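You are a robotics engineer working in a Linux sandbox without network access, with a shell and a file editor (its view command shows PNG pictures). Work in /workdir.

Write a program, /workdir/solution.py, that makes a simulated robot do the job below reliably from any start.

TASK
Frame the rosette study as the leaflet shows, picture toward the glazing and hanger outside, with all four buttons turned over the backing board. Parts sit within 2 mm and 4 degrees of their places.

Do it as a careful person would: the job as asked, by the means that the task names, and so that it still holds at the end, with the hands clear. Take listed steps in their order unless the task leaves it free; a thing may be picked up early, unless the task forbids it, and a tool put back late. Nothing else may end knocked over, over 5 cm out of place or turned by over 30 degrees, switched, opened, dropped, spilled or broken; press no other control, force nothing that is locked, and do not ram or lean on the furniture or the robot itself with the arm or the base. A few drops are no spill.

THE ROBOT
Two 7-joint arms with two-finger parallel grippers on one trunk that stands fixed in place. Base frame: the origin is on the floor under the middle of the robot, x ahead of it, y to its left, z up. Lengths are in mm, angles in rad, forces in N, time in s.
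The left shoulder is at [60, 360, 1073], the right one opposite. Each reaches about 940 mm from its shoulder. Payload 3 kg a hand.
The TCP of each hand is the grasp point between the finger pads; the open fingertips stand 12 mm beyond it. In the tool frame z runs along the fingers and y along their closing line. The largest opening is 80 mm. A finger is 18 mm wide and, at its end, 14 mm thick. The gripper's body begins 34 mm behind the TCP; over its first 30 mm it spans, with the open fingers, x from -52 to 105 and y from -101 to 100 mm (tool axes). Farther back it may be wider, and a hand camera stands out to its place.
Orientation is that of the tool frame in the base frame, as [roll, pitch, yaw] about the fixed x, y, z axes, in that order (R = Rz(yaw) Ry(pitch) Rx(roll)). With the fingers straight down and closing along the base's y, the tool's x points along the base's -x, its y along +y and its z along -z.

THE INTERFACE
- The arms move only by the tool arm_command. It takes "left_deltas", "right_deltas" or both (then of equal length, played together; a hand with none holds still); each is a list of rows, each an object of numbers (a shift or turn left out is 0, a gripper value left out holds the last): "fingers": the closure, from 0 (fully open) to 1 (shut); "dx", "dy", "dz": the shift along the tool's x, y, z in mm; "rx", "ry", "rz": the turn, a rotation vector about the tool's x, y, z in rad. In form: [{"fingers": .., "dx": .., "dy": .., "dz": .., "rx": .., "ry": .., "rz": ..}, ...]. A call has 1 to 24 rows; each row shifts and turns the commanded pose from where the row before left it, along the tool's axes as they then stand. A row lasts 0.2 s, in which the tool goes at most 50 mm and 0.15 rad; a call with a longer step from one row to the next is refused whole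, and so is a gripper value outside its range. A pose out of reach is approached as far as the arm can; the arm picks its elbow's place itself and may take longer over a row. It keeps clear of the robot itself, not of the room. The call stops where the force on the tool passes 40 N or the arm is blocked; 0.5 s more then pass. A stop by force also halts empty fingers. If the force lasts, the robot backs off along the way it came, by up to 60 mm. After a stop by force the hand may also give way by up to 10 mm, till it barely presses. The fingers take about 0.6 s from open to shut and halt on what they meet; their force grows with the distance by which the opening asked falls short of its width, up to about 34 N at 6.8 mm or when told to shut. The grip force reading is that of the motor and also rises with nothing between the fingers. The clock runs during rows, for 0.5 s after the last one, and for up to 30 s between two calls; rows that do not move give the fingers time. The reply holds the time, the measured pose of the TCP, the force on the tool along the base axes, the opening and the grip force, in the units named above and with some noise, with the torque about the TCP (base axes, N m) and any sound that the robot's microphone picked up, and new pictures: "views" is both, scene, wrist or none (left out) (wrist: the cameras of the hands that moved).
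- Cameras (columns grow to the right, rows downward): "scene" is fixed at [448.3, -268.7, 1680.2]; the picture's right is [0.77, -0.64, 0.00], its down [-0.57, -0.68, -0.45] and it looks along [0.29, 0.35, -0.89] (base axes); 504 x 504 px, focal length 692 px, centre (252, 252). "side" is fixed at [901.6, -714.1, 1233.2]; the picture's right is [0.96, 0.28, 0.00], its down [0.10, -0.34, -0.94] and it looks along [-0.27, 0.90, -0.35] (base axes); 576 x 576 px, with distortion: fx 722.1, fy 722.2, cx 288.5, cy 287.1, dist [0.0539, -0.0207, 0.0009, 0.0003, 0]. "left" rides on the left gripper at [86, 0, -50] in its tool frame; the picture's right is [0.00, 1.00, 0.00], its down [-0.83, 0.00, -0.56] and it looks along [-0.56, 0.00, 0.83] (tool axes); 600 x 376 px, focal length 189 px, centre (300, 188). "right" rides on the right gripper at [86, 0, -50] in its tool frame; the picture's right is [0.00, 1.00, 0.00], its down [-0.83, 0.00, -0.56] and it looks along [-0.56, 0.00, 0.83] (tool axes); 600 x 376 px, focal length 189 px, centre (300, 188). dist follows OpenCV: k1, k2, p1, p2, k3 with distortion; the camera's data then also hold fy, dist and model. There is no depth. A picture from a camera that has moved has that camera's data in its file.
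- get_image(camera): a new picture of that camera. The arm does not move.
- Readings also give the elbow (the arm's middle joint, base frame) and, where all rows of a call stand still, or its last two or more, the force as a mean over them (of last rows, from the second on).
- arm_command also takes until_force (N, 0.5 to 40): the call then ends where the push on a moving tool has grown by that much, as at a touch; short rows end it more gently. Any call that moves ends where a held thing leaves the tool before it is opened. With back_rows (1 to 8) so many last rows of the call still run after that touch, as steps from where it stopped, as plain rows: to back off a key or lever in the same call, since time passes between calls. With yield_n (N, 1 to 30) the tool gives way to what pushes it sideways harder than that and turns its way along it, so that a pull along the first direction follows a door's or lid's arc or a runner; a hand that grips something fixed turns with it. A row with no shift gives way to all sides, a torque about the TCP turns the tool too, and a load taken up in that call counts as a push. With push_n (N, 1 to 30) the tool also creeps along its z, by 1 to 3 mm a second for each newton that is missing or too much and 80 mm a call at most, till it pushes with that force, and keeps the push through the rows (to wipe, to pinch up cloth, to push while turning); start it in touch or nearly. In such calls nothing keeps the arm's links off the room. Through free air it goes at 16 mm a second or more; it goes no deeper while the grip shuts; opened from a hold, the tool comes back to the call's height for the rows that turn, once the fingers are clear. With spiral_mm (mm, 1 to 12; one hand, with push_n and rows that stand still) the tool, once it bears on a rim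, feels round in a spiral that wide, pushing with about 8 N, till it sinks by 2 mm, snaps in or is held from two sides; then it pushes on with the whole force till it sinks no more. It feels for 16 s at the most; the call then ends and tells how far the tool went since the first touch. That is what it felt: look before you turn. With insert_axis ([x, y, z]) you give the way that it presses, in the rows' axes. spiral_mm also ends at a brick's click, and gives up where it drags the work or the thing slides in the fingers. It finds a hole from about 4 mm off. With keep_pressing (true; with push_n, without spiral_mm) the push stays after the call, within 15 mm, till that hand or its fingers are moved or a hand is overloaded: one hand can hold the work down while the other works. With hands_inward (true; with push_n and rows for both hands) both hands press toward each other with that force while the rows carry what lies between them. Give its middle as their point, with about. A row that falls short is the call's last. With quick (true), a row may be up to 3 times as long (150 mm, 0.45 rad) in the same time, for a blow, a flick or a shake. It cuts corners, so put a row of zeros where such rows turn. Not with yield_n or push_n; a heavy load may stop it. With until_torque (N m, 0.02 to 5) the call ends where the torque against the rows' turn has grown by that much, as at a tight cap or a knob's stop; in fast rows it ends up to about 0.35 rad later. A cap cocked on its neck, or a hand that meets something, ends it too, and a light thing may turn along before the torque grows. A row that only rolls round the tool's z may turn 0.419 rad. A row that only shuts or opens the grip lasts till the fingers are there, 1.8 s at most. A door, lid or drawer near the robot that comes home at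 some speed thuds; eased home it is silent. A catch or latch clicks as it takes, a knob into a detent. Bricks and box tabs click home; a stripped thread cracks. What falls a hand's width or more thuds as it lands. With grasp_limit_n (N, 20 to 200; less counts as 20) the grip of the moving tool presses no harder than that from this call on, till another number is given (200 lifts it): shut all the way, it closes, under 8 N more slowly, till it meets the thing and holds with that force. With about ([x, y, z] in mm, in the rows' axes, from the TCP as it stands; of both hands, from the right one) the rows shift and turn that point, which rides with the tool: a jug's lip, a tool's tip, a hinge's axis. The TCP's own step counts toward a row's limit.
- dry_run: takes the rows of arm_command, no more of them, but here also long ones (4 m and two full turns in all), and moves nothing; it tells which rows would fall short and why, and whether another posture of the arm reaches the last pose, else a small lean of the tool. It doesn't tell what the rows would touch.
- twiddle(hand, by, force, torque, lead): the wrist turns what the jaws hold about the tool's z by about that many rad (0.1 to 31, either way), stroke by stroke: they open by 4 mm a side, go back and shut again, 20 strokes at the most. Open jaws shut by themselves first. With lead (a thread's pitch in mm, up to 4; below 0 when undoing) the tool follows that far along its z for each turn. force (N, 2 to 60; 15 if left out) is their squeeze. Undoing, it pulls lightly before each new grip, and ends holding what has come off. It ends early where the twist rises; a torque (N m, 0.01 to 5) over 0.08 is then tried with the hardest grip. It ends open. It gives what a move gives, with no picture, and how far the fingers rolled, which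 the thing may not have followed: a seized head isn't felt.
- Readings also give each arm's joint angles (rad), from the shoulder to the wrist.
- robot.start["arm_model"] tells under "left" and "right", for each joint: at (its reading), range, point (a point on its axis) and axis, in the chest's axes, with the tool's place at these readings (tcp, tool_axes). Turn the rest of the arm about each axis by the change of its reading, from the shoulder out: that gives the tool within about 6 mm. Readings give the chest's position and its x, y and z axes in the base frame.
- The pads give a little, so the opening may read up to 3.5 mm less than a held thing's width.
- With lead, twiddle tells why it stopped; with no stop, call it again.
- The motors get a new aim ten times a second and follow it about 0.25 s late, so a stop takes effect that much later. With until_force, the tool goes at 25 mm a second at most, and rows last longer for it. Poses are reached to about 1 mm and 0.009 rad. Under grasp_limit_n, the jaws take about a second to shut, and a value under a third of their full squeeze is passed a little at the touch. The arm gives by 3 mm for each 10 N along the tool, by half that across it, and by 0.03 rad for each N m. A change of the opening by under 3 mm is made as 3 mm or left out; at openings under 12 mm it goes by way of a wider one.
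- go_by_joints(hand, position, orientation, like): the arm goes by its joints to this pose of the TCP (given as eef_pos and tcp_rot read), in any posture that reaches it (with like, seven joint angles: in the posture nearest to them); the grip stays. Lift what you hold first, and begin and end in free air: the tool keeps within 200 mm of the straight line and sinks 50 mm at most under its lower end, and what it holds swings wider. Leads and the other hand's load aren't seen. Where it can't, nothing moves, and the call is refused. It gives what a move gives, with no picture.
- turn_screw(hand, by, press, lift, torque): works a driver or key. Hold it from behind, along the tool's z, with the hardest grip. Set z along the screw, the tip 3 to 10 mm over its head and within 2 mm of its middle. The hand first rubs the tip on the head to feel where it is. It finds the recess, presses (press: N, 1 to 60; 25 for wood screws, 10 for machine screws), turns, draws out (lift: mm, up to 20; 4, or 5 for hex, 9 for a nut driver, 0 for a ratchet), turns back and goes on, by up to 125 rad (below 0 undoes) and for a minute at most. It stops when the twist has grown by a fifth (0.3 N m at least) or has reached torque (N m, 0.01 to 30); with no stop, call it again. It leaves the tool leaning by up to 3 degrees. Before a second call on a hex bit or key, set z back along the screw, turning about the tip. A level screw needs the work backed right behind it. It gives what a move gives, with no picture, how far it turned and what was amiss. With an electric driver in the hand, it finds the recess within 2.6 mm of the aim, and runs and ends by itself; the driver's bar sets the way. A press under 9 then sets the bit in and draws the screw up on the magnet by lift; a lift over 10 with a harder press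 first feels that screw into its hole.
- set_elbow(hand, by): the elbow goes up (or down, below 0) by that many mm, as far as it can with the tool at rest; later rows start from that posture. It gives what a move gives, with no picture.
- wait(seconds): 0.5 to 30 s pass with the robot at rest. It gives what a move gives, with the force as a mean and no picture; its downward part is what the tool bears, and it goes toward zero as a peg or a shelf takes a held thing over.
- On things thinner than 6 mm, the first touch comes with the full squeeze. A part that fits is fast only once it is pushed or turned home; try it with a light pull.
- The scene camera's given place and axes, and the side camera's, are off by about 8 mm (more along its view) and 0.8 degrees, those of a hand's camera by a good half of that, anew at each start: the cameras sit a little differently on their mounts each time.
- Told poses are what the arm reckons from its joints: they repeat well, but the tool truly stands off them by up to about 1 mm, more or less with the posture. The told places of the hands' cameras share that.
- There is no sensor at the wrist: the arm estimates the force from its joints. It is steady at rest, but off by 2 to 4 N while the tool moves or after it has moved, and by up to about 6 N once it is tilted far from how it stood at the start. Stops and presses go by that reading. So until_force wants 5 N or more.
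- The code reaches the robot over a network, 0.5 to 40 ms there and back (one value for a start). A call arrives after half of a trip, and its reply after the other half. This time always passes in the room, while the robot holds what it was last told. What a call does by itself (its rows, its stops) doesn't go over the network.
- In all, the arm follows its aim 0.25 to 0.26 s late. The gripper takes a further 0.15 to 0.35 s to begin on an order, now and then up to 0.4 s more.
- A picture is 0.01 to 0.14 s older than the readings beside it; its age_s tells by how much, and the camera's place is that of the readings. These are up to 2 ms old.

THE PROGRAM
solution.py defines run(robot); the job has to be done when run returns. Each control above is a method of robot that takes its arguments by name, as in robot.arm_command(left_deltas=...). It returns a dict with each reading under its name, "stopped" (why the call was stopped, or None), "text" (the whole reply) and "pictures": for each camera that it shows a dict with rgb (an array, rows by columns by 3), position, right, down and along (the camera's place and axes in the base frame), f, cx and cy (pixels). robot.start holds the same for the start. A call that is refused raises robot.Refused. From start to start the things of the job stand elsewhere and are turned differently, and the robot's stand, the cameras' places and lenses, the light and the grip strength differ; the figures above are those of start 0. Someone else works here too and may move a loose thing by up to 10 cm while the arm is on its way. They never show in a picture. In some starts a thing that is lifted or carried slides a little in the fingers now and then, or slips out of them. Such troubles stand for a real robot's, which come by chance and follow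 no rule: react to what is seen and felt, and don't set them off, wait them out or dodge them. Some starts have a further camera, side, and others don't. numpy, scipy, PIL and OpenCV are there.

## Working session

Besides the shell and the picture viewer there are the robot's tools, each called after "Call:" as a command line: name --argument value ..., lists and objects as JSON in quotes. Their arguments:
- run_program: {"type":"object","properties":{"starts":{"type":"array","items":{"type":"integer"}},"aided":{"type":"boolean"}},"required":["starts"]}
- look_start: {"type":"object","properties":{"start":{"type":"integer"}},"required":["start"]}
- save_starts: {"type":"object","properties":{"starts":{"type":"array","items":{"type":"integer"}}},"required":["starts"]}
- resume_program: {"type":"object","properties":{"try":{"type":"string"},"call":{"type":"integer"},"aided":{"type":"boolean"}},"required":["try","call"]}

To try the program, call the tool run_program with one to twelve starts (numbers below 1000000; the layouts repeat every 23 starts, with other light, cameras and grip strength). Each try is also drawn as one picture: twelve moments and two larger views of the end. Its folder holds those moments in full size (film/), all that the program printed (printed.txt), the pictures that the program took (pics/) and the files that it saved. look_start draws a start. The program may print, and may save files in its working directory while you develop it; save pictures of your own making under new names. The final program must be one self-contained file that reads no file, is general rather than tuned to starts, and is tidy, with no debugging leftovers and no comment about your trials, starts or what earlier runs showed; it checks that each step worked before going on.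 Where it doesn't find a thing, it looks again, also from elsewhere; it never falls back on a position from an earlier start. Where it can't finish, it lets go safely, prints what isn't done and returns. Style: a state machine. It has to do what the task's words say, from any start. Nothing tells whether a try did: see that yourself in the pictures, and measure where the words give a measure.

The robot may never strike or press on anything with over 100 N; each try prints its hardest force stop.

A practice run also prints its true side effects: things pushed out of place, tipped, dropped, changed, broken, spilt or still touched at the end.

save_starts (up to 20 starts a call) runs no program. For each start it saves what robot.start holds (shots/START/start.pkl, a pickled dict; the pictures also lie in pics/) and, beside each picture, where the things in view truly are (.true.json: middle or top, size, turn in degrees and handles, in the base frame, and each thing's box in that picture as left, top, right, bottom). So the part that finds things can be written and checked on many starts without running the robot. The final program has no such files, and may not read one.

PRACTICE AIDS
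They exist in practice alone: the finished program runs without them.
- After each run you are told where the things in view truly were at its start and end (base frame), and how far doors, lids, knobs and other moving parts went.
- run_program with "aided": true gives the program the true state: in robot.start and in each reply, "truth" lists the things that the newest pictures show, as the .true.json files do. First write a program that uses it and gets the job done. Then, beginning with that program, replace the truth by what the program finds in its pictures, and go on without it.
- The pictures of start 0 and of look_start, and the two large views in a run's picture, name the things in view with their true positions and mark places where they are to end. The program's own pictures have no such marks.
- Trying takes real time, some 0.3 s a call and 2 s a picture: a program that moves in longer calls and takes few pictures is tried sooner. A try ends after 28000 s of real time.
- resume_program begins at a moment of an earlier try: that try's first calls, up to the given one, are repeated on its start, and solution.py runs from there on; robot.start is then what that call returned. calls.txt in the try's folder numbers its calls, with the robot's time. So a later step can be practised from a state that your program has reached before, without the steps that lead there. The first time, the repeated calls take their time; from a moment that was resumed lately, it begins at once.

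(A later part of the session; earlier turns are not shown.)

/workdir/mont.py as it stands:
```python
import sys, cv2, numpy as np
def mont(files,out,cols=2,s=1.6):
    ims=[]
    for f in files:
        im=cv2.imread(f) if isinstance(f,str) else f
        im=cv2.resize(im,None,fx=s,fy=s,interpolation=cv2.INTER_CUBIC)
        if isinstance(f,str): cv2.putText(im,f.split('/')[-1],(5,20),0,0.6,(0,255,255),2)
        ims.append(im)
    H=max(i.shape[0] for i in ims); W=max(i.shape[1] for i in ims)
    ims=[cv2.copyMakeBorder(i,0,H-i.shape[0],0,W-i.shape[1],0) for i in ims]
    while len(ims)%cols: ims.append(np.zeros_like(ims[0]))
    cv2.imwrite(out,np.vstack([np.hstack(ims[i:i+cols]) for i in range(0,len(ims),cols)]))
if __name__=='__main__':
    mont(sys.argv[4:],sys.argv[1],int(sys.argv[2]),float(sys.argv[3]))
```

View /workdir/v/a.jpg

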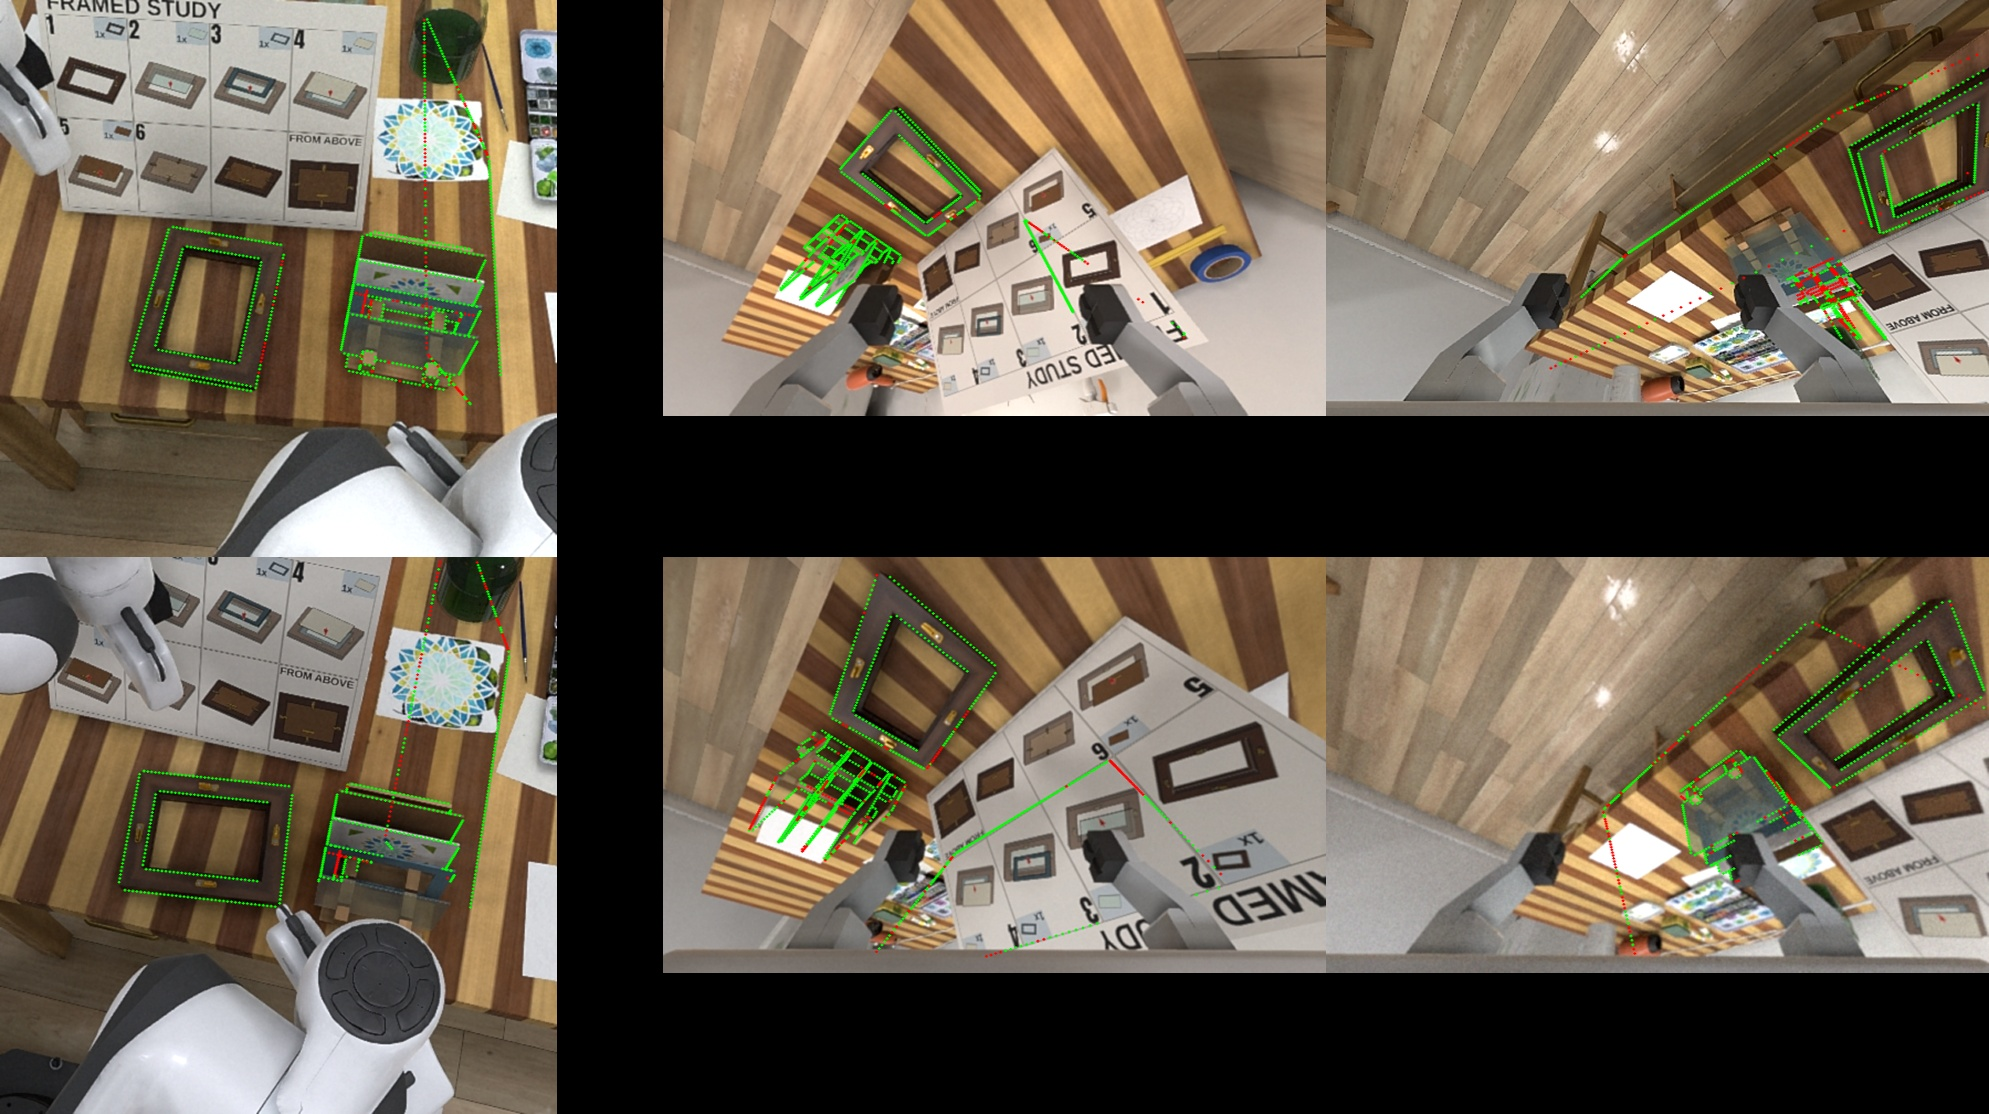

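```bash
cd /workdir && cat build.sh && wc -l src/*.py && cat src/a_geometry.py src/b_things.py
```

```text
#!/bin/bash
cd /workdir; cat src/*.py > prog.py; python3 -m py_compile prog.py
  151 src/a_geometry.py
  164 src/b_things.py
  226 src/c_vision.py
   18 src/d_arm.py
  559 total
"""Frame the rosette study: pane, mount, study and backing board, then the four buttons.

One hand takes a sheet from the rack by its top edge while the other hand's camera measures how it
sits in the fingers.  The sheet is stood in the rebate corner first, and is then lowered on one open
finger like a lid.  Each button is pinched by its fin, pressed down and twisted over the board.

Lengths are in mm, angles in degrees, and poses are 4 x 4 matrices in the base frame.
"""
import itertools
from dataclasses import dataclass

import cv2
import numpy as np
from scipy.spatial.transform import Rotation


# ---------------------------------------------------------------------------------------- geometry

def shift(x=0.0, y=0.0, z=0.0):
    pose = np.eye(4)
    pose[:3, 3] = x, y, z
    return pose


def turn(x=0.0, y=0.0, z=0.0):
    """The turn by a rotation vector."""
    pose = np.eye(4)
    pose[:3, :3] = cv2.Rodrigues(np.radians([float(x), float(y), float(z)]))[0]
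    return pose


def nudge(six):
    return shift(*six[:3]) @ turn(*six[3:6])


def inverse(pose):
    return np.linalg.inv(pose)


def apply(pose, points):
    return np.asarray(points, float) @ pose[:3, :3].T + pose[:3, 3]


def spot(pose):
    return pose[:3, 3]


def turn_of(pose):
    return np.degrees(Rotation.from_matrix(pose[:3, :3]).as_rotvec())


def heading(vector):
    return np.degrees(np.arctan2(vector[1], vector[0]))


def length(vectors):
    return np.linalg.norm(vectors, axis=-1)


def unit(vectors):
    return vectors / np.maximum(length(vectors), 1e-9)[..., None]


def apart(a, b, lever=100.0):
    """How far two poses differ, with their turn counted at the end of a lever."""
    return length(spot(a) - spot(b)) + lever * np.radians(length(turn_of(inverse(a) @ b)))


def grid(xs, ys, zs):
    return np.array(list(itertools.product(xs, ys, zs)), float)


def rectangle(half_x, half_y, z):
    """The four sides (+x, +y, -x, -y) of a level rectangle, counter-clockwise."""
    corners = np.array([[half_x, -half_y, z], [half_x, half_y, z], [-half_x, half_y, z], [-half_x, -half_y, z]])
    return np.stack([corners, np.roll(corners, -1, 0)], 1).astype(float)


class Boxes:
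    """A solid made of oriented boxes."""

    def __init__(self, centres, axes, halves):
        self.centres, self.axes, self.halves = centres, axes, halves

    @classmethod
    def of(cls, *spans):
        """Each span is (x from, x to, y from, y to, z from, z to)."""
        spans = np.array(spans, float).reshape(-1, 3, 2)
        return cls(spans.mean(2), np.tile(np.eye(3), (len(spans), 1, 1)), np.ptp(spans, axis=2) / 2)

    @classmethod
    def beam(cls, start, end, radius):
        z = unit(end - start)
        x = unit(np.cross(z, np.eye(3)[np.argmin(abs(z))]))
        halves = [[radius, radius, length(end - start) / 2 + radius / 2]]
        return cls((start + end)[None] / 2, np.stack([x, np.cross(z, x), z], 1)[None], np.array(halves))

    def __add__(self, other):
        return Boxes(np.vstack([self.centres, other.centres]), np.vstack([self.axes, other.axes]),
                     np.vstack([self.halves, other.halves]))

    def at(self, pose):
        return Boxes(apply(pose, self.centres), pose[:3, :3] @ self.axes, self.halves)

    def grown(self, margin):
        return Boxes(self.centres, self.axes, self.halves + margin)

    def corners(self):
        local = grid((-1, 1), (-1, 1), (-1, 1))[None] * self.halves[:, None]
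        return (self.centres[:, None] + local @ self.axes.transpose(0, 2, 1)).reshape(-1, 3)

    def gap(self, other, enough=100.0):
        """A lower bound of the distance to another solid (separating axes); negative where they overlap."""
        offsets = other.centres[None] - self.centres[:, None]
        i, j = np.nonzero(length(offsets) - length(self.halves)[:, None] - length(other.halves) < enough)
        if not len(i):
            return enough
        mine, theirs = self.axes[i].transpose(0, 2, 1), other.axes[j].transpose(0, 2, 1)
        crossed = unit(np.cross(mine[:, :, None], theirs[:, None]).reshape(-1, 9, 3) + 1e-6)
        lines = np.concatenate([mine, theirs, crossed], 1)
        gaps = (abs(lines @ offsets[i, j, :, None]) - abs(lines @ self.axes[i]) @ self.halves[i, :, None]
                - abs(lines @ other.axes[j]) @ other.halves[j, :, None])
        return min(enough, gaps.max(1).min())

    def hides(self, eye, points):
        """Which points lie behind this solid as seen from the eye."""
        start = (eye - self.centres)[:, None] @ self.axes
        ray = (points - eye) @ self.axes + 1e-9
        halves = self.halves[:, None] - 0.2
        a, b = (-halves - start) / ray, (halves - start) / ray
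        enter, leave = np.minimum(a, b).max(2), np.maximum(a, b).min(2)
        return ((enter < leave) & (enter > 0) & (enter < 1)).any(0)

    def outline(self, eye):
        """The longer edges that show from the eye: silhouettes, and creases between broad faces."""
        lines = []
        for centre, axes, half in zip(self.centres, self.axes, self.halves):
            seen_from = (eye - centre) @ axes
            for k in np.nonzero(half > 6)[0]:
                others = [(k + 1) % 3, (k + 2) % 3]
                for signs in itertools.product((-1, 1), repeat=2):
                    faces = np.sum(signs * seen_from[others] > half[others])
                    if faces == 1 or (faces == 2 and half[others].min() > 5):
                        middle = centre + axes[:, others] @ (signs * half[others])
                        lines.append([middle - axes[:, k] * half[k], middle + axes[:, k] * half[k]])
        return np.array(lines).reshape(-1, 2, 3)


NOTHING = Boxes.of()


# ------------------------------------------------------------------------------------------ things

TABLE_Z = 760.0


@dataclass(frozen=True)
class Sheet:
    """Axes of a sheet: x along its long side, y up as it stands in the rack, z out of its front."""
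    name: str
    thickness: float
    colour: str
    slot: float
    lean: float
    border: float = 0.0

    def solid(self):
        x, y, z, b = SHEET_X, SHEET_Y, self.thickness / 2, self.border
        if not b:
            return Boxes.of((-x, x, -y, y, -z, z))
        return Boxes.of((-x, x, y - b, y, -z, z), (-x, x, -y, b - y, -z, z),
                        (x - b, x, -y, y, -z, z), (-x, b - x, -y, y, -z, z))

    def racked(self, lean=None):
        """Its pose in the rack's axes."""
        lean = self.lean if lean is None else lean
        return shift(0, self.slot, RACK_FLOOR) @ turn(x=90 - lean) @ shift(y=SHEET_Y)

    def margin_spots(self):
        """Points along the plain margin of both faces."""
        faces = (-self.thickness / 2, self.thickness / 2)
        return np.vstack([grid(range(-66, 67, 12), (-46, 46), faces), grid((-68, 68), range(-36, 37, 12), faces)])


SHEET_X, SHEET_Y = 75.0, 53.0
PANE = Sheet("glazing pane", 2.0, "clear", slot=-62, lean=2.7)
MOUNT = Sheet("window mount", 2.5, "blue", slot=-26, lean=4.6, border=17)
STUDY = Sheet("rosette study", 1.8, "pale", slot=10, lean=2.8)
BACKING = Sheet("backing board", 3.0, "brown", slot=46, lean=2.7)
SHEETS = (PANE, MOUNT, STUDY, BACKING)

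RACK_FLOOR, RACK_BLOCK_X, RACK_BLOCK_TOP = 8.0, 40.0, 33.0
FRAME_X, FRAME_Y, FRAME_HEIGHT = 102.0, 80.0, 18.0
REBATE_X, REBATE_Y, REBATE_DEPTH, LEDGE = 76.0, 54.0, 10.7, 6.0
BUTTONS = [turn(z=90 * k) @ shift(x=(88, 66)[k % 2]) @ turn(z=90) for k in range(4)]
FIN = Boxes.of((6.5, 20, -1.5, 1.5, 0, 10.5))
FIN_RADIUS = 13.0


class Thing:
    """Something that stands on the table.  Its pose is None until it has been seen."""
    name = ""
    height = TABLE_Z
    symmetry = 360
    pose = None

    def solid(self):
        raise NotImplementedError

    def landmarks(self):
        """Level edges along its x or y, by which it is searched for."""
        raise NotImplementedError

    def patches(self):
        """Pairs of a colour and the points that have it."""
        raise NotImplementedError

    def edges(self, eye):
        """The edges to fit, and for each whether it is known to be darker on its left."""
        lines = self.solid().outline(eye)
        return lines, np.zeros(len(lines), bool)

    def placed(self):
        return NOTHING if self.pose is None else self.solid().at(self.pose)


class Frame(Thing):
    """The frame, face down; its origin is the middle of its back."""
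    name = "picture frame"
    height = TABLE_Z + FRAME_HEIGHT
    symmetry = 180

    def __init__(self):
        self.sheets = []
        self.turned = [0.0] * 4

    def depth(self):
        """What is left of the rebate's depth."""
        return REBATE_DEPTH - sum(sheet.thickness for sheet in self.sheets)

    def solid(self):
        spans = []
        for x, y, top in ((REBATE_X + 0.8, REBATE_Y + 0.8, 0), (REBATE_X - LEDGE, REBATE_Y - LEDGE, -REBATE_DEPTH)):
            for side in (-1, 1):
                spans.append((side * x, side * FRAME_X, -FRAME_Y, FRAME_Y, -FRAME_HEIGHT, top))
                spans.append((-FRAME_X, FRAME_X, side * y, side * FRAME_Y, -FRAME_HEIGHT, top))
        fins = (FIN.at(button @ turn(z=angle)) for button, angle in zip(BUTTONS, self.turned))
        return sum(fins, Boxes.of(*spans))

    def landmarks(self):
        return np.vstack([rectangle(FRAME_X, FRAME_Y, -3), rectangle(REBATE_X, REBATE_Y, -3)]
                         + [rectangle(REBATE_X - LEDGE, REBATE_Y - LEDGE, -15)] * (MOUNT not in self.sheets))

    def edges(self, eye):
        outward = np.array([eye[0], eye[1], -eye[0], -eye[1]])
        slope = (outward - [REBATE_X, REBATE_Y] * 2) / eye[2]
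        outside = (outward - [FRAME_X, FRAME_Y] * 2) / eye[2]
        walls = rectangle(REBATE_X + 0.1, REBATE_Y + 0.1, -0.6)
        shaded = walls[slope * self.depth() < -1.0]
        plain = [rectangle(FRAME_X, FRAME_Y, 0)[(outside < 0) | (outside > 0.3)],
                 rectangle(FRAME_X, FRAME_Y, -FRAME_HEIGHT)[outside >= 0], walls[slope * self.depth() > 1.0]]
        if MOUNT not in self.sheets:
            plain.append(rectangle(REBATE_X - LEDGE + 0.4, REBATE_Y - LEDGE + 0.4, -FRAME_HEIGHT)[slope < -0.1])
        lines = np.vstack([shaded] + plain)
        return lines, np.arange(len(lines)) < len(shaded)

    def patches(self):
        rim = np.vstack([grid((-90, -70, -50, -35, 35, 50, 70, 90), (-68, 68), [0]),
                         grid((-90, 90), (-50, -35, 35, 50), [0])])
        return [("dark", rim)]


class Rack(Thing):
    """The rack; its y points to its back plate."""
    name = "framing rack"

    def __init__(self):
        self.sheets = list(SHEETS)

    def solid(self):
        cuts = [-82] + [sheet.slot + side * (sheet.thickness / 2 + 0.8) for sheet in SHEETS for side in (-1, 1)] + [76]
        blocks = [(x - 8, x + 8, near, far, RACK_FLOOR, RACK_BLOCK_TOP)
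                  for x in (-RACK_BLOCK_X, RACK_BLOCK_X) for near, far in zip(cuts[::2], cuts[1::2])]
        body = Boxes.of((-65, 65, -82, 82, 0, RACK_FLOOR), (-65, 65, 76, 82, 0, 75), *blocks)
        return sum((sheet.solid().at(sheet.racked()) for sheet in self.sheets), body)

    def landmarks(self):
        tops = [apply(sheet.racked(), [[-SHEET_X, SHEET_Y, 0], [SHEET_X, SHEET_Y, 0]]).round()
                for sheet in self.sheets]
        rows = [[[x + side, -82, RACK_BLOCK_TOP], [x + side, 0, RACK_BLOCK_TOP]]
                for x in (-RACK_BLOCK_X, RACK_BLOCK_X) for side in (-8, 8)]
        return np.array(tops * 2 + rows + [[[-65, 79, 75], [65, 79, 75]]] + list(rectangle(65, 82, 6)[[0, 2, 3]]))

    def patches(self):
        wood = grid((-RACK_BLOCK_X, RACK_BLOCK_X), (-73, -44, -8, 28, 62), [RACK_BLOCK_TOP])
        return [("brown", wood)] + [(sheet.colour, apply(sheet.racked(), sheet.margin_spots()))
                                    for sheet in self.sheets if sheet is not PANE]


class Leaflet(Thing):
    """The leaflet on its easel; its origin is the middle of its foot, and it leans along y."""
    name = "leaflet"
    BOARD = shift(z=1) @ turn(x=62.5)

    def solid(self):
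        return Boxes.of((-210, 210, 0, 297, -2, 0)).at(self.BOARD)

    def landmarks(self):
        return apply(self.BOARD, [[[-210, y, 0], [210, y, 0]] for y in (0, 0, 297)]).round()

    def patches(self):
        margin = np.vstack([grid(range(-200, 201, 25), (18, 130, 290), [0]), grid((-203, 203), range(20, 290, 20), [0])])
        return [("pale", apply(self.BOARD, margin)), ("brown", grid(range(-200, 201, 25), [-12], [0]))]
```

```bash
cd /workdir && cat src/c_vision.py src/d_arm.py && cat dbg.py t1.py truth.py ex.py
```

```text
# ------------------------------------------------------------------------------------------ vision

EDGE_FLOOR = 0.035
FOUND = 0.5


class View:
    """A picture, its camera's pose, and the parts of the robot that stand in its way."""
    CHANNELS = np.array([[1 / 3, 1 / 3, 1 / 3], [1.2, -1.2, 0], [0, 0.9, -0.9]], np.float32)

    def __init__(self, camera, picture, mounting, blockers):
        self.camera, self.blockers = camera, blockers
        self.rgb = cv2.GaussianBlur(np.asarray(picture["rgb"], np.float32), (0, 0), 0.5)
        self.tones = self.rgb @ self.CHANNELS.T
        self.told = shift(*picture["position"])
        axes = np.column_stack([picture["right"], picture["down"], picture["along"]])
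        self.told[:3, :3] = Rotation.from_matrix(axes).as_matrix()
        self.pose = self.told @ mounting
        self.focal = picture["f"]
        self.centre = np.array([picture["cx"], picture["cy"]]) - 0.5

    def pixels(self, local):
        """The pixels of points given in the camera's axes."""
        return self.centre + self.focal * local[..., :2] / np.maximum(local[..., 2:], 1.0)

    def project(self, points):
        return self.pixels(apply(inverse(self.pose), points))

    def on_level(self, pixels, z):
        """Where the rays of pixels meet a level plane; far away for those that miss it."""
        rays = np.column_stack([(pixels - self.centre) / self.focal, np.ones(len(pixels))]) @ self.pose[:3, :3].T
        reach = (z - self.pose[2, 3]) / (rays[:, 2] + 1e-9)
        return spot(self.pose)[:2] + rays[:, :2] * np.where(reach > 0, reach, 1e6)[:, None]

    def shows(self, points, solid=NOTHING):
        pixels = self.project(points)
        inside = ((pixels > 4) & (pixels < np.array(self.rgb.shape[1::-1]) - [5, 14])).all(1)
        return inside & ~(self.blockers + solid).hides(spot(self.pose), points)

    def colours(self, points):
        return sample(self.rgb, self.project(points))

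    def has_colour(self, points, colour):
        red, green, blue = self.colours(points).T + 4
        level = np.median(self.tones[::6, ::6, 0])
        if colour == "blue":
            return blue > 1.12 * red
        if colour == "pale":
            return (red < 1.35 * blue) & (blue < 1.25 * red) & (green > 0.55 * level)
        if colour == "brown":
            return red > 1.25 * blue
        return (green < level) & (red > green)

    def profiles(self, pixels, along, offsets):
        """The steps of tone across edges, relative to the brightness there: (edge, offset, channel)."""
        across = along[:, ::-1] * [1, -1]
        reach = np.arange(offsets[0] - 0.5, offsets[-1] + 0.6, 0.5)
        where = (pixels[:, None, None] + reach[:, None, None] * across[:, None, None]
                 + np.arange(-2, 3)[:, None] * along[:, None, None])
        tones = sample(self.tones, where).mean(2)
        return (tones[:, 2:] - tones[:, :-2]) / (tones[..., :1].mean(1, keepdims=True) + 15), across

    def edge_pixels(self):
        """All edge pixels and their directions."""
        tones = cv2.GaussianBlur(self.tones, (0, 0), 0.7)
        level = cv2.blur(tones[..., 0], (7, 7))[..., None] + 15
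        gx, gy = (cv2.Sobel(tones, cv2.CV_32F, *order) / 8 / level for order in ((1, 0), (0, 1)))
        xx, yy, xy = (cv2.blur((a * b).sum(2), (3, 3)) for a, b in ((gx, gx), (gy, gy), (gx, gy)))
        angle = 0.5 * np.arctan2(2 * xy, xx - yy)
        strength = 1000 * np.sqrt((gx ** 2 + gy ** 2).sum(2))
        ridges = cv2.Canny((strength * np.cos(angle)).astype(np.int16), (strength * np.sin(angle)).astype(np.int16),
                           20, 40, L2gradient=True)
        rows, columns = np.nonzero(ridges)
        angle = angle[rows, columns]
        return np.column_stack([columns, rows]).astype(float), np.column_stack([-np.sin(angle), np.cos(angle)])


def sample(image, pixels):
    if not pixels.size:
        return np.zeros(pixels.shape[:-1] + (3,), np.float32)
    flat = np.clip(pixels, -10, 5000).reshape(len(pixels), -1, 2).astype(np.float32)
    values = cv2.remap(image, flat, None, cv2.INTER_CUBIC, borderMode=cv2.BORDER_REPLICATE)
    return values.reshape(pixels.shape[:-1] + (3,))


class Trace:
    """Points along those edges of one model that one view shows."""

    def __init__(self, view, pose, lines, shaded, hidden_by, spacing=5.0):
        counts = np.maximum(length(lines[:, 1] - lines[:, 0]) // spacing, 2).astype(int) - 1
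        line = np.repeat(np.arange(len(lines)), counts)
        share = np.concatenate([np.linspace(0, 1, count + 2)[1:-1] for count in counts])[:, None]
        points = lines[line, 0] * (1 - share) + lines[line, 1] * share
        shown = view.shows(apply(pose, points), hidden_by)
        self.view, self.points, self.line = view, points[shown], line[shown]
        self.directions = unit(lines[:, 1] - lines[:, 0])[self.line]
        self.shaded = shaded[self.line]

    def steps(self, local, offsets):
        """The points' pixels for a pose in the camera's axes, the steps of tone there, and the normals."""
        pixels = self.view.pixels(apply(local, self.points))
        along = unit(self.view.pixels(apply(local, self.points + self.directions)) - pixels)
        return (pixels, *self.view.profiles(pixels, along, offsets))

    def match(self, local, reach):
        """Find the likeliest edge within reach pixels of each point."""
        offsets = np.arange(-reach - 0.5, reach + 0.6, 0.5)
        pixels, steps, self.across = self.steps(local, offsets)
        strength = np.where(self.shaded[:, None] & (steps[..., 0] > 0), 0, length(steps))
        before, peak, after = strength[:, :-2], strength[:, 1:-1], strength[:, 2:]
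        merit = np.sqrt(np.minimum(peak, 0.25)) * np.exp(-(offsets[1:-1] / reach) ** 2)
        merit *= (peak >= before) & (peak > after) & (peak > EDGE_FLOOR)
        best = np.arange(len(pixels)), merit.argmax(1)
        bend = np.minimum(before[best] - 2 * peak[best] + after[best], -1e-6)
        self.miss = offsets[1:-1][best[1]] + np.clip(0.25 * (before[best] - after[best]) / bend, -0.3, 0.3)
        self.found = pixels + self.miss[:, None] * self.across
        self.weight = np.minimum(peak[best] / 0.1, 1) * (merit[best] > 0)

    def misses(self, local):
        return ((self.view.pixels(apply(local, self.points)) - self.found) * self.across).sum(1)

    def hits(self, local, tolerance=1.2):
        """Which points have an edge within the tolerance."""
        self.match(local, np.ceil(tolerance))
        return (self.weight > 0) & (abs(self.miss) < tolerance)


def fit(traces, local_poses, spread, reaches):
    """The parameters, zero give or take spread, for which local_poses lays each trace on its picture's edges."""
    spread = np.asarray(spread, float)
    scaled = np.zeros(len(spread))

    def misses(values):
        return np.concatenate([trace.misses(pose) for trace, pose in zip(traces, local_poses(values * spread))])

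    for reach in reaches:
        for trace, pose in zip(traces, local_poses(scaled * spread)):
            trace.match(pose, reach)
        miss = misses(scaled)
        slopes = np.column_stack([(misses(scaled + step) - miss) / 0.01 for step in 0.01 * np.eye(len(spread))])
        change = np.zeros(len(spread))
        for _ in range(5):
            weight = np.concatenate([trace.weight for trace in traces])
            weight = weight / (1 + ((miss + slopes @ change) / (0.25 * reach)) ** 2)
            change = -np.linalg.solve((slopes.T * weight) @ slopes + np.eye(len(spread)),
                                      (slopes.T * weight) @ miss + scaled)
        scaled += change
    return scaled * spread


def trace_thing(thing, view, pose, others):
    lines, shaded = thing.edges(apply(inverse(pose), spot(view.pose)))
    return Trace(view, pose, lines, shaded, thing.solid().at(pose) + others)


def agreement(thing, view, pose, others, tolerance=1.2):
    """From 0 to 1, how well the picture's edges and colours bear out the thing at this pose."""
    trace = trace_thing(thing, view, pose, others)
    hits = trace.hits(inverse(view.pose) @ pose, tolerance)
    lengthwise = abs(trace.directions[:, 0]) > 0.7
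    edges = np.sqrt(np.prod([hits[part].sum() / (part.sum() + 4) for part in (lengthwise, ~lengthwise)]))
    hidden_by = thing.solid().at(pose) + others
    shares = []
    for colour, points in thing.patches():
        points = apply(pose, points)
        right = view.has_colour(points[view.shows(points, hidden_by)], colour)
        shares.append((right.sum() + 2) / (len(right) + 2))
    return edges * min(1.0, 0.15 + np.mean(shares))


def refine(thing, view, pose, others, reaches=(8, 5, 3, 2, 1.5)):
    """Fit a thing that stands near the pose; gives the agreement and the pose."""
    pose = shift(z=thing.height - pose[2, 3]) @ pose
    for stage, rise in ((reaches[:2], 0.05), (reaches[2:], 0.3)):
        local = inverse(view.pose) @ pose
        x, y, z, yaw = fit([trace_thing(thing, view, pose, others)],
                           lambda p: [local @ shift(*p[:3]) @ turn(z=p[3])], (20, 20, rise, 10), stage)
        pose = pose @ shift(x, y, z) @ turn(z=yaw)
    return agreement(thing, view, pose, others), pose


def likely_poses(thing, view, around, radius, count=24, cell=4.0):
    """Poses at which many of the thing's landmarks lie on edges that run the same way."""
    pixels, along = view.edge_pixels()
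    lines = thing.landmarks()
    levels = {}
    for z in set(lines[:, 0, 2]):
        places = view.on_level(pixels, thing.height + z)
        levels[z] = places - around[:2], unit(view.on_level(pixels + 0.2 * along, thing.height + z) - places)
    inner = int(radius / cell)
    outer = inner + int(abs(lines[..., :2]).max() / cell) + 2
    peaks = []
    for yaw in range(0, thing.symmetry, 3):
        axes = turn(z=yaw)[:2, :2]
        marks, votes = {}, 0
        for start, end in lines:
            axis, z = int(abs(end[1] - start[1]) > 1), start[2]
            if (axis, z) not in marks:
                places, ways = levels[z]
                cells = np.rint(places[abs(ways @ axes[:, 1 - axis]) < 0.2] @ axes / cell)
                cells = cells[(abs(cells) <= outer).all(1)].astype(int) + outer
                mark = np.zeros((2 * outer + 1,) * 2, np.float32)
                mark[cells[:, 1], cells[:, 0]] = 1
                marks[axis, z] = (cv2.dilate(mark, np.ones((3, 3))) + cv2.dilate(mark, np.ones((3, 1) if axis else (1, 3))))
            span = int(length(end - start) / cell) | 1
            sums = cv2.boxFilter(marks[axis, z], -1, (1, span) if axis else (span, 1), normalize=False)
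            x, y = np.rint((start + end)[:2] / 2 / cell).astype(int) + outer
            votes = votes + sums[y - inner:y + inner + 1, x - inner:x + inner + 1]
        for _ in range(4):
            _, top, _, (x, y) = cv2.minMaxLoc(votes)
            peaks.append((top, yaw, around[:2] + axes @ [x - inner, y - inner] * cell))
            cv2.circle(votes, (x, y), 5, 0, -1)
    kept = []
    for _, yaw, place in sorted(peaks, key=lambda peak: -peak[0]):
        if len(kept) < count and all(length(place - p) > 18 or 8 < abs(yaw - y) < thing.symmetry - 8 for y, p in kept):
            kept.append((yaw, place))
    return [shift(*place, thing.height) @ turn(z=yaw) for yaw, place in kept]


def search(thing, view, around, radius, others):
    """Look for a thing anywhere within the radius; gives the agreement and the pose."""
    poses = likely_poses(thing, view, around, radius)
    poses.sort(key=lambda pose: -agreement(thing, view, pose, others, tolerance=4))
    return max((refine(thing, view, pose, others) for pose in poses[:6]), key=lambda result: result[0])


# -------------------------------------------------------------------------------------------- arms

FULL_OPENING = 80.0
FINGERTIP = 12.4
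HAND = Boxes.of((-24, 24, -101, 101, -60, -34), (-34, 34, -103, 103, -110, -60), (-52, 0, -22, 22, -100, -36),
                (0, 108, -20, 20, -100, -44), (-75, 75, -75, 75, -165, -110), (-55, 55, -55, 55, -300, -165))
PALM = Boxes.of((-20, 20, -101, 101, -60, -36))


def fingers(opening):
    spans = []
    for side in (-1, 1):
        face = side * opening / 2
        spans += [(-9, 9, face, face + side * 14, -8, 12), (-10, 10, face + side * 3, face + side * 20, -20, -8),
                  (-10, 10, face + side * 3, face + side * 27, -36, -20)]
    return Boxes.of(*spans)


import numpy as np, cv2
import prog as P
def canvas(view,s=2,gain=1.5):
    return cv2.resize(np.clip(view.rgb[...,::-1]*gain,0,255).astype('u1'),None,fx=s,fy=s,interpolation=cv2.INTER_CUBIC)
def dots(im,px,col,s,r=1):
    for u in (px+.5)*s-.5:
        if abs(u).max()<1e4: cv2.circle(im,tuple(np.round(u*16).astype(int)),int(r*16),col,-1,cv2.LINE_AA,4)
def draw_thing(im,view,thing,pose,s=2,others=P.NOTHING):
    tr=P.trace_thing(thing,view,pose,others); h=tr.hits(P.inverse(view.pose)@pose); px=view.project(P.apply(pose,tr.points))
    dots(im,px[h],(0,255,0),s); dots(im,px[~h],(0,0,255),s)
def true_poses(T):
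    o={}
    t=T.get('picture frame')
    if t: o['picture frame']=P.shift(*t['centre'][:2],778)@P.turn(z=t['yaw'])
    t=T.get('framing rack')
    if t: o['framing rack']=P.shift(*t['centre'][:2],760)@P.turn(z=t['yaw'])
    else:
        t=T.get('backing board')
        if t: o['framing rack']=P.shift(*t['centre'][:2],760)@P.turn(z=t['yaw'])@P.shift(y=-49.4)
    t=T.get('framing leaflet')
    if t: o['leaflet']=P.shift(*t['centre'][:2],760)@P.turn(z=t['yaw'])@P.shift(y=-96.5)
    return o
def err(pose,true,sym=360):
    d=P.inverse(true)@pose; return np.r_[P.spot(d),(P.heading(d[:,0])+sym/2)%sym-sym/2]
import pickle,time,sys
from dbg import *
from truth import truth
np.set_printoptions(precision=0,suppress=True,linewidth=170)
ims=[]
for i in map(int,sys.argv[1:]):
    s=pickle.load(open(f'shots/{i}/start.pkl','rb')); TP=true_poses({**truth((i+23)%46 if (i+23)%46<40 else i),**truth(i)})
    sc=P.View('scene',s['pictures']['scene'],np.eye(4),P.NOTHING); hint=sc.on_level(sc.centre[None],760)[0]
    line=f'{i:2} '; t0=time.time()
    for cam in('scene','left','right'):
        bl=P.NOTHING
        for h in('left','right'):
            T=P.shift(*s[h+'_eef_pos'])@P.turn(y=180); bl=bl+(P.fingers(80).grown(2)+(P.HAND if h!=cam else P.PALM)).at(T)
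        v=P.View(cam,s['pictures'][cam],np.eye(4),bl); im=canvas(v,1.3)
        for th in(P.Frame(),P.Rack(),P.Leaflet()):
            a,pose=P.search(th,v,hint,450,P.NOTHING); draw_thing(im,v,th,pose,1.3)
            e=err(pose,TP[th.name],th.symmetry) if th.name in TP else np.full(4,np.nan)
            line+=f' {th.name[-5:-2]} {a:.2f} {np.hypot(*e[:2]):3.0f} {e[3]:4.0f}'
        line+=' |'; ims.append(im)
    print(line,f'{time.time()-t0:.0f}s')
import mont; mont.mont(ims[:6],'v/a.jpg',3,.85)
import json,glob,numpy as np
def truth(i):
    T={}
    for f in glob.glob(f'/workdir/shots/{i}/pics/*.true.json'):
        for t in json.load(open(f))['things']: T[t['name']]=t
    return T
import numpy as np, pickle, os, time
from scipy.spatial.transform import Rotation as Rot
np.set_printoptions(precision=2,suppress=True,linewidth=170)
def pose(r,h): return np.array(r[h+'_eef_pos'],float), Rot.from_euler('xyz',r[h+'_tcp_rot']).as_matrix()
def Rz(a): return Rot.from_euler('z',a,degrees=True).as_matrix()
def Ry(a): return Rot.from_euler('y',a,degrees=True).as_matrix()
def Rx(a): return Rot.from_euler('x',a,degrees=True).as_matrix()
DOWN=np.diag([-1.,1,-1])
class Bot:
    def __init__(s,robot):
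        s.r=robot; s.last=robot.start; s.cmd={h:pose(s.last,h) for h in('left','right')}; s.log=[]; s.T={}; s.tr(s.last)
    def tr(s,r):
        for t in r.get('truth',[]): s.T[t['name']]=t
    def rows(s,h,way,v=40,w=.14):
        p0,R0=s.cmd[h]; rows=[]
        for p,R,*f in way:
            p=np.array(p,float); rv=Rot.from_matrix(R0.T@R).as_rotvec()
            n=int(max(np.linalg.norm(p-p0)/v,np.linalg.norm(rv)/w))+1
            for i in range(n):
                d=(R0@Rot.from_rotvec(rv*i/n).as_matrix()).T@(p-p0)/n
                rows.append(dict(zip(['dx','dy','dz','rx','ry','rz'],map(float,[*d,*(rv/n)]))))
                if f: rows[-1]['fingers']=1-f[0]/80
            p0,R0=p,R
        s.cmd[h]=(p0,R0)
        return rows
    def path(s,h,way,v=40,w=.14,still=0,**k):
        rows=s.rows(h,way,v,w)+[{}]*still
        for i in range(0,len(rows),24):
            s.last=s.r.arm_command(**{h+'_deltas':rows[i:i+24]},**k)
            ex=[l for l in s.last['text'].split('\n') if not l.startswith(('time','left_','right_','chest','left j','right j'))]
            if ex: print('NOTE',ex,[k for k in s.last if not k.startswith(('left_','right_'))])
            if s.last['stopped']:
                print('STOP',s.last['stopped']); s.cmd[h]=pose(s.last,h); break
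        return s.last
    def move(s,h,p,R,**k): return s.path(h,[(p,R)],**k)
    def grip(s,h,w,n=1,**k):
        s.last=s.r.arm_command(**{h+'_deltas':[{'fingers':1-w/80}]*n},**k); return s.last
    def err(s,h,tag=''):
        p,R=pose(s.last,h); pc,Rc=s.cmd[h]
        ex=[l for l in s.last['text'].split('\n') if not l.startswith(('time','left_','right_','chest','left j','right j'))]
        print(tag,'t',s.last['time'],'dp',p-pc,'dr',np.degrees(Rot.from_matrix(R@Rc.T).as_rotvec()),'F',s.last[h+'_contact_force'],'open',s.last[h+'_opening'],s.last[h+'_finger_force'],ex)
    def snap(s,c):
        r=s.r.get_image(camera=c); s.tr(r); s.log.append((c,{k:v for k,v in s.last.items() if k!='pictures'},r)); return r
    def save(s): pickle.dump(s.log,open('log.pkl','wb'))
```

View /workdir/start0/pics/000_scene.png

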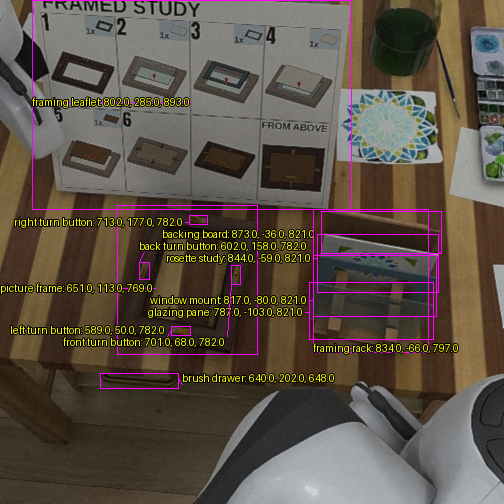

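```bash
cd /workdir && python3 mont.py v/a.jpg 6 0.6 $(for i in $(seq 0 22); do echo shots/$i/pics/*scene.png; done) && ls runs runs/006* shots/0 shots/0/pics
```

```text
runs:
003_start16
004_start16
004_start39
005_start16
006_start16
007_start39

runs/006_start16:
calls.txt
film
film.png
log.pkl
out.txt
pics
printed.txt
solution.py

shots/0:
pics
start.pkl

shots/0/pics:
000_left.json
000_left.png
000_left.true.json
000_right.json
000_right.png
000_right.true.json
000_scene.json
000_scene.png
000_scene.true.json
000_side.json
000_side.png
000_side.true.json
```

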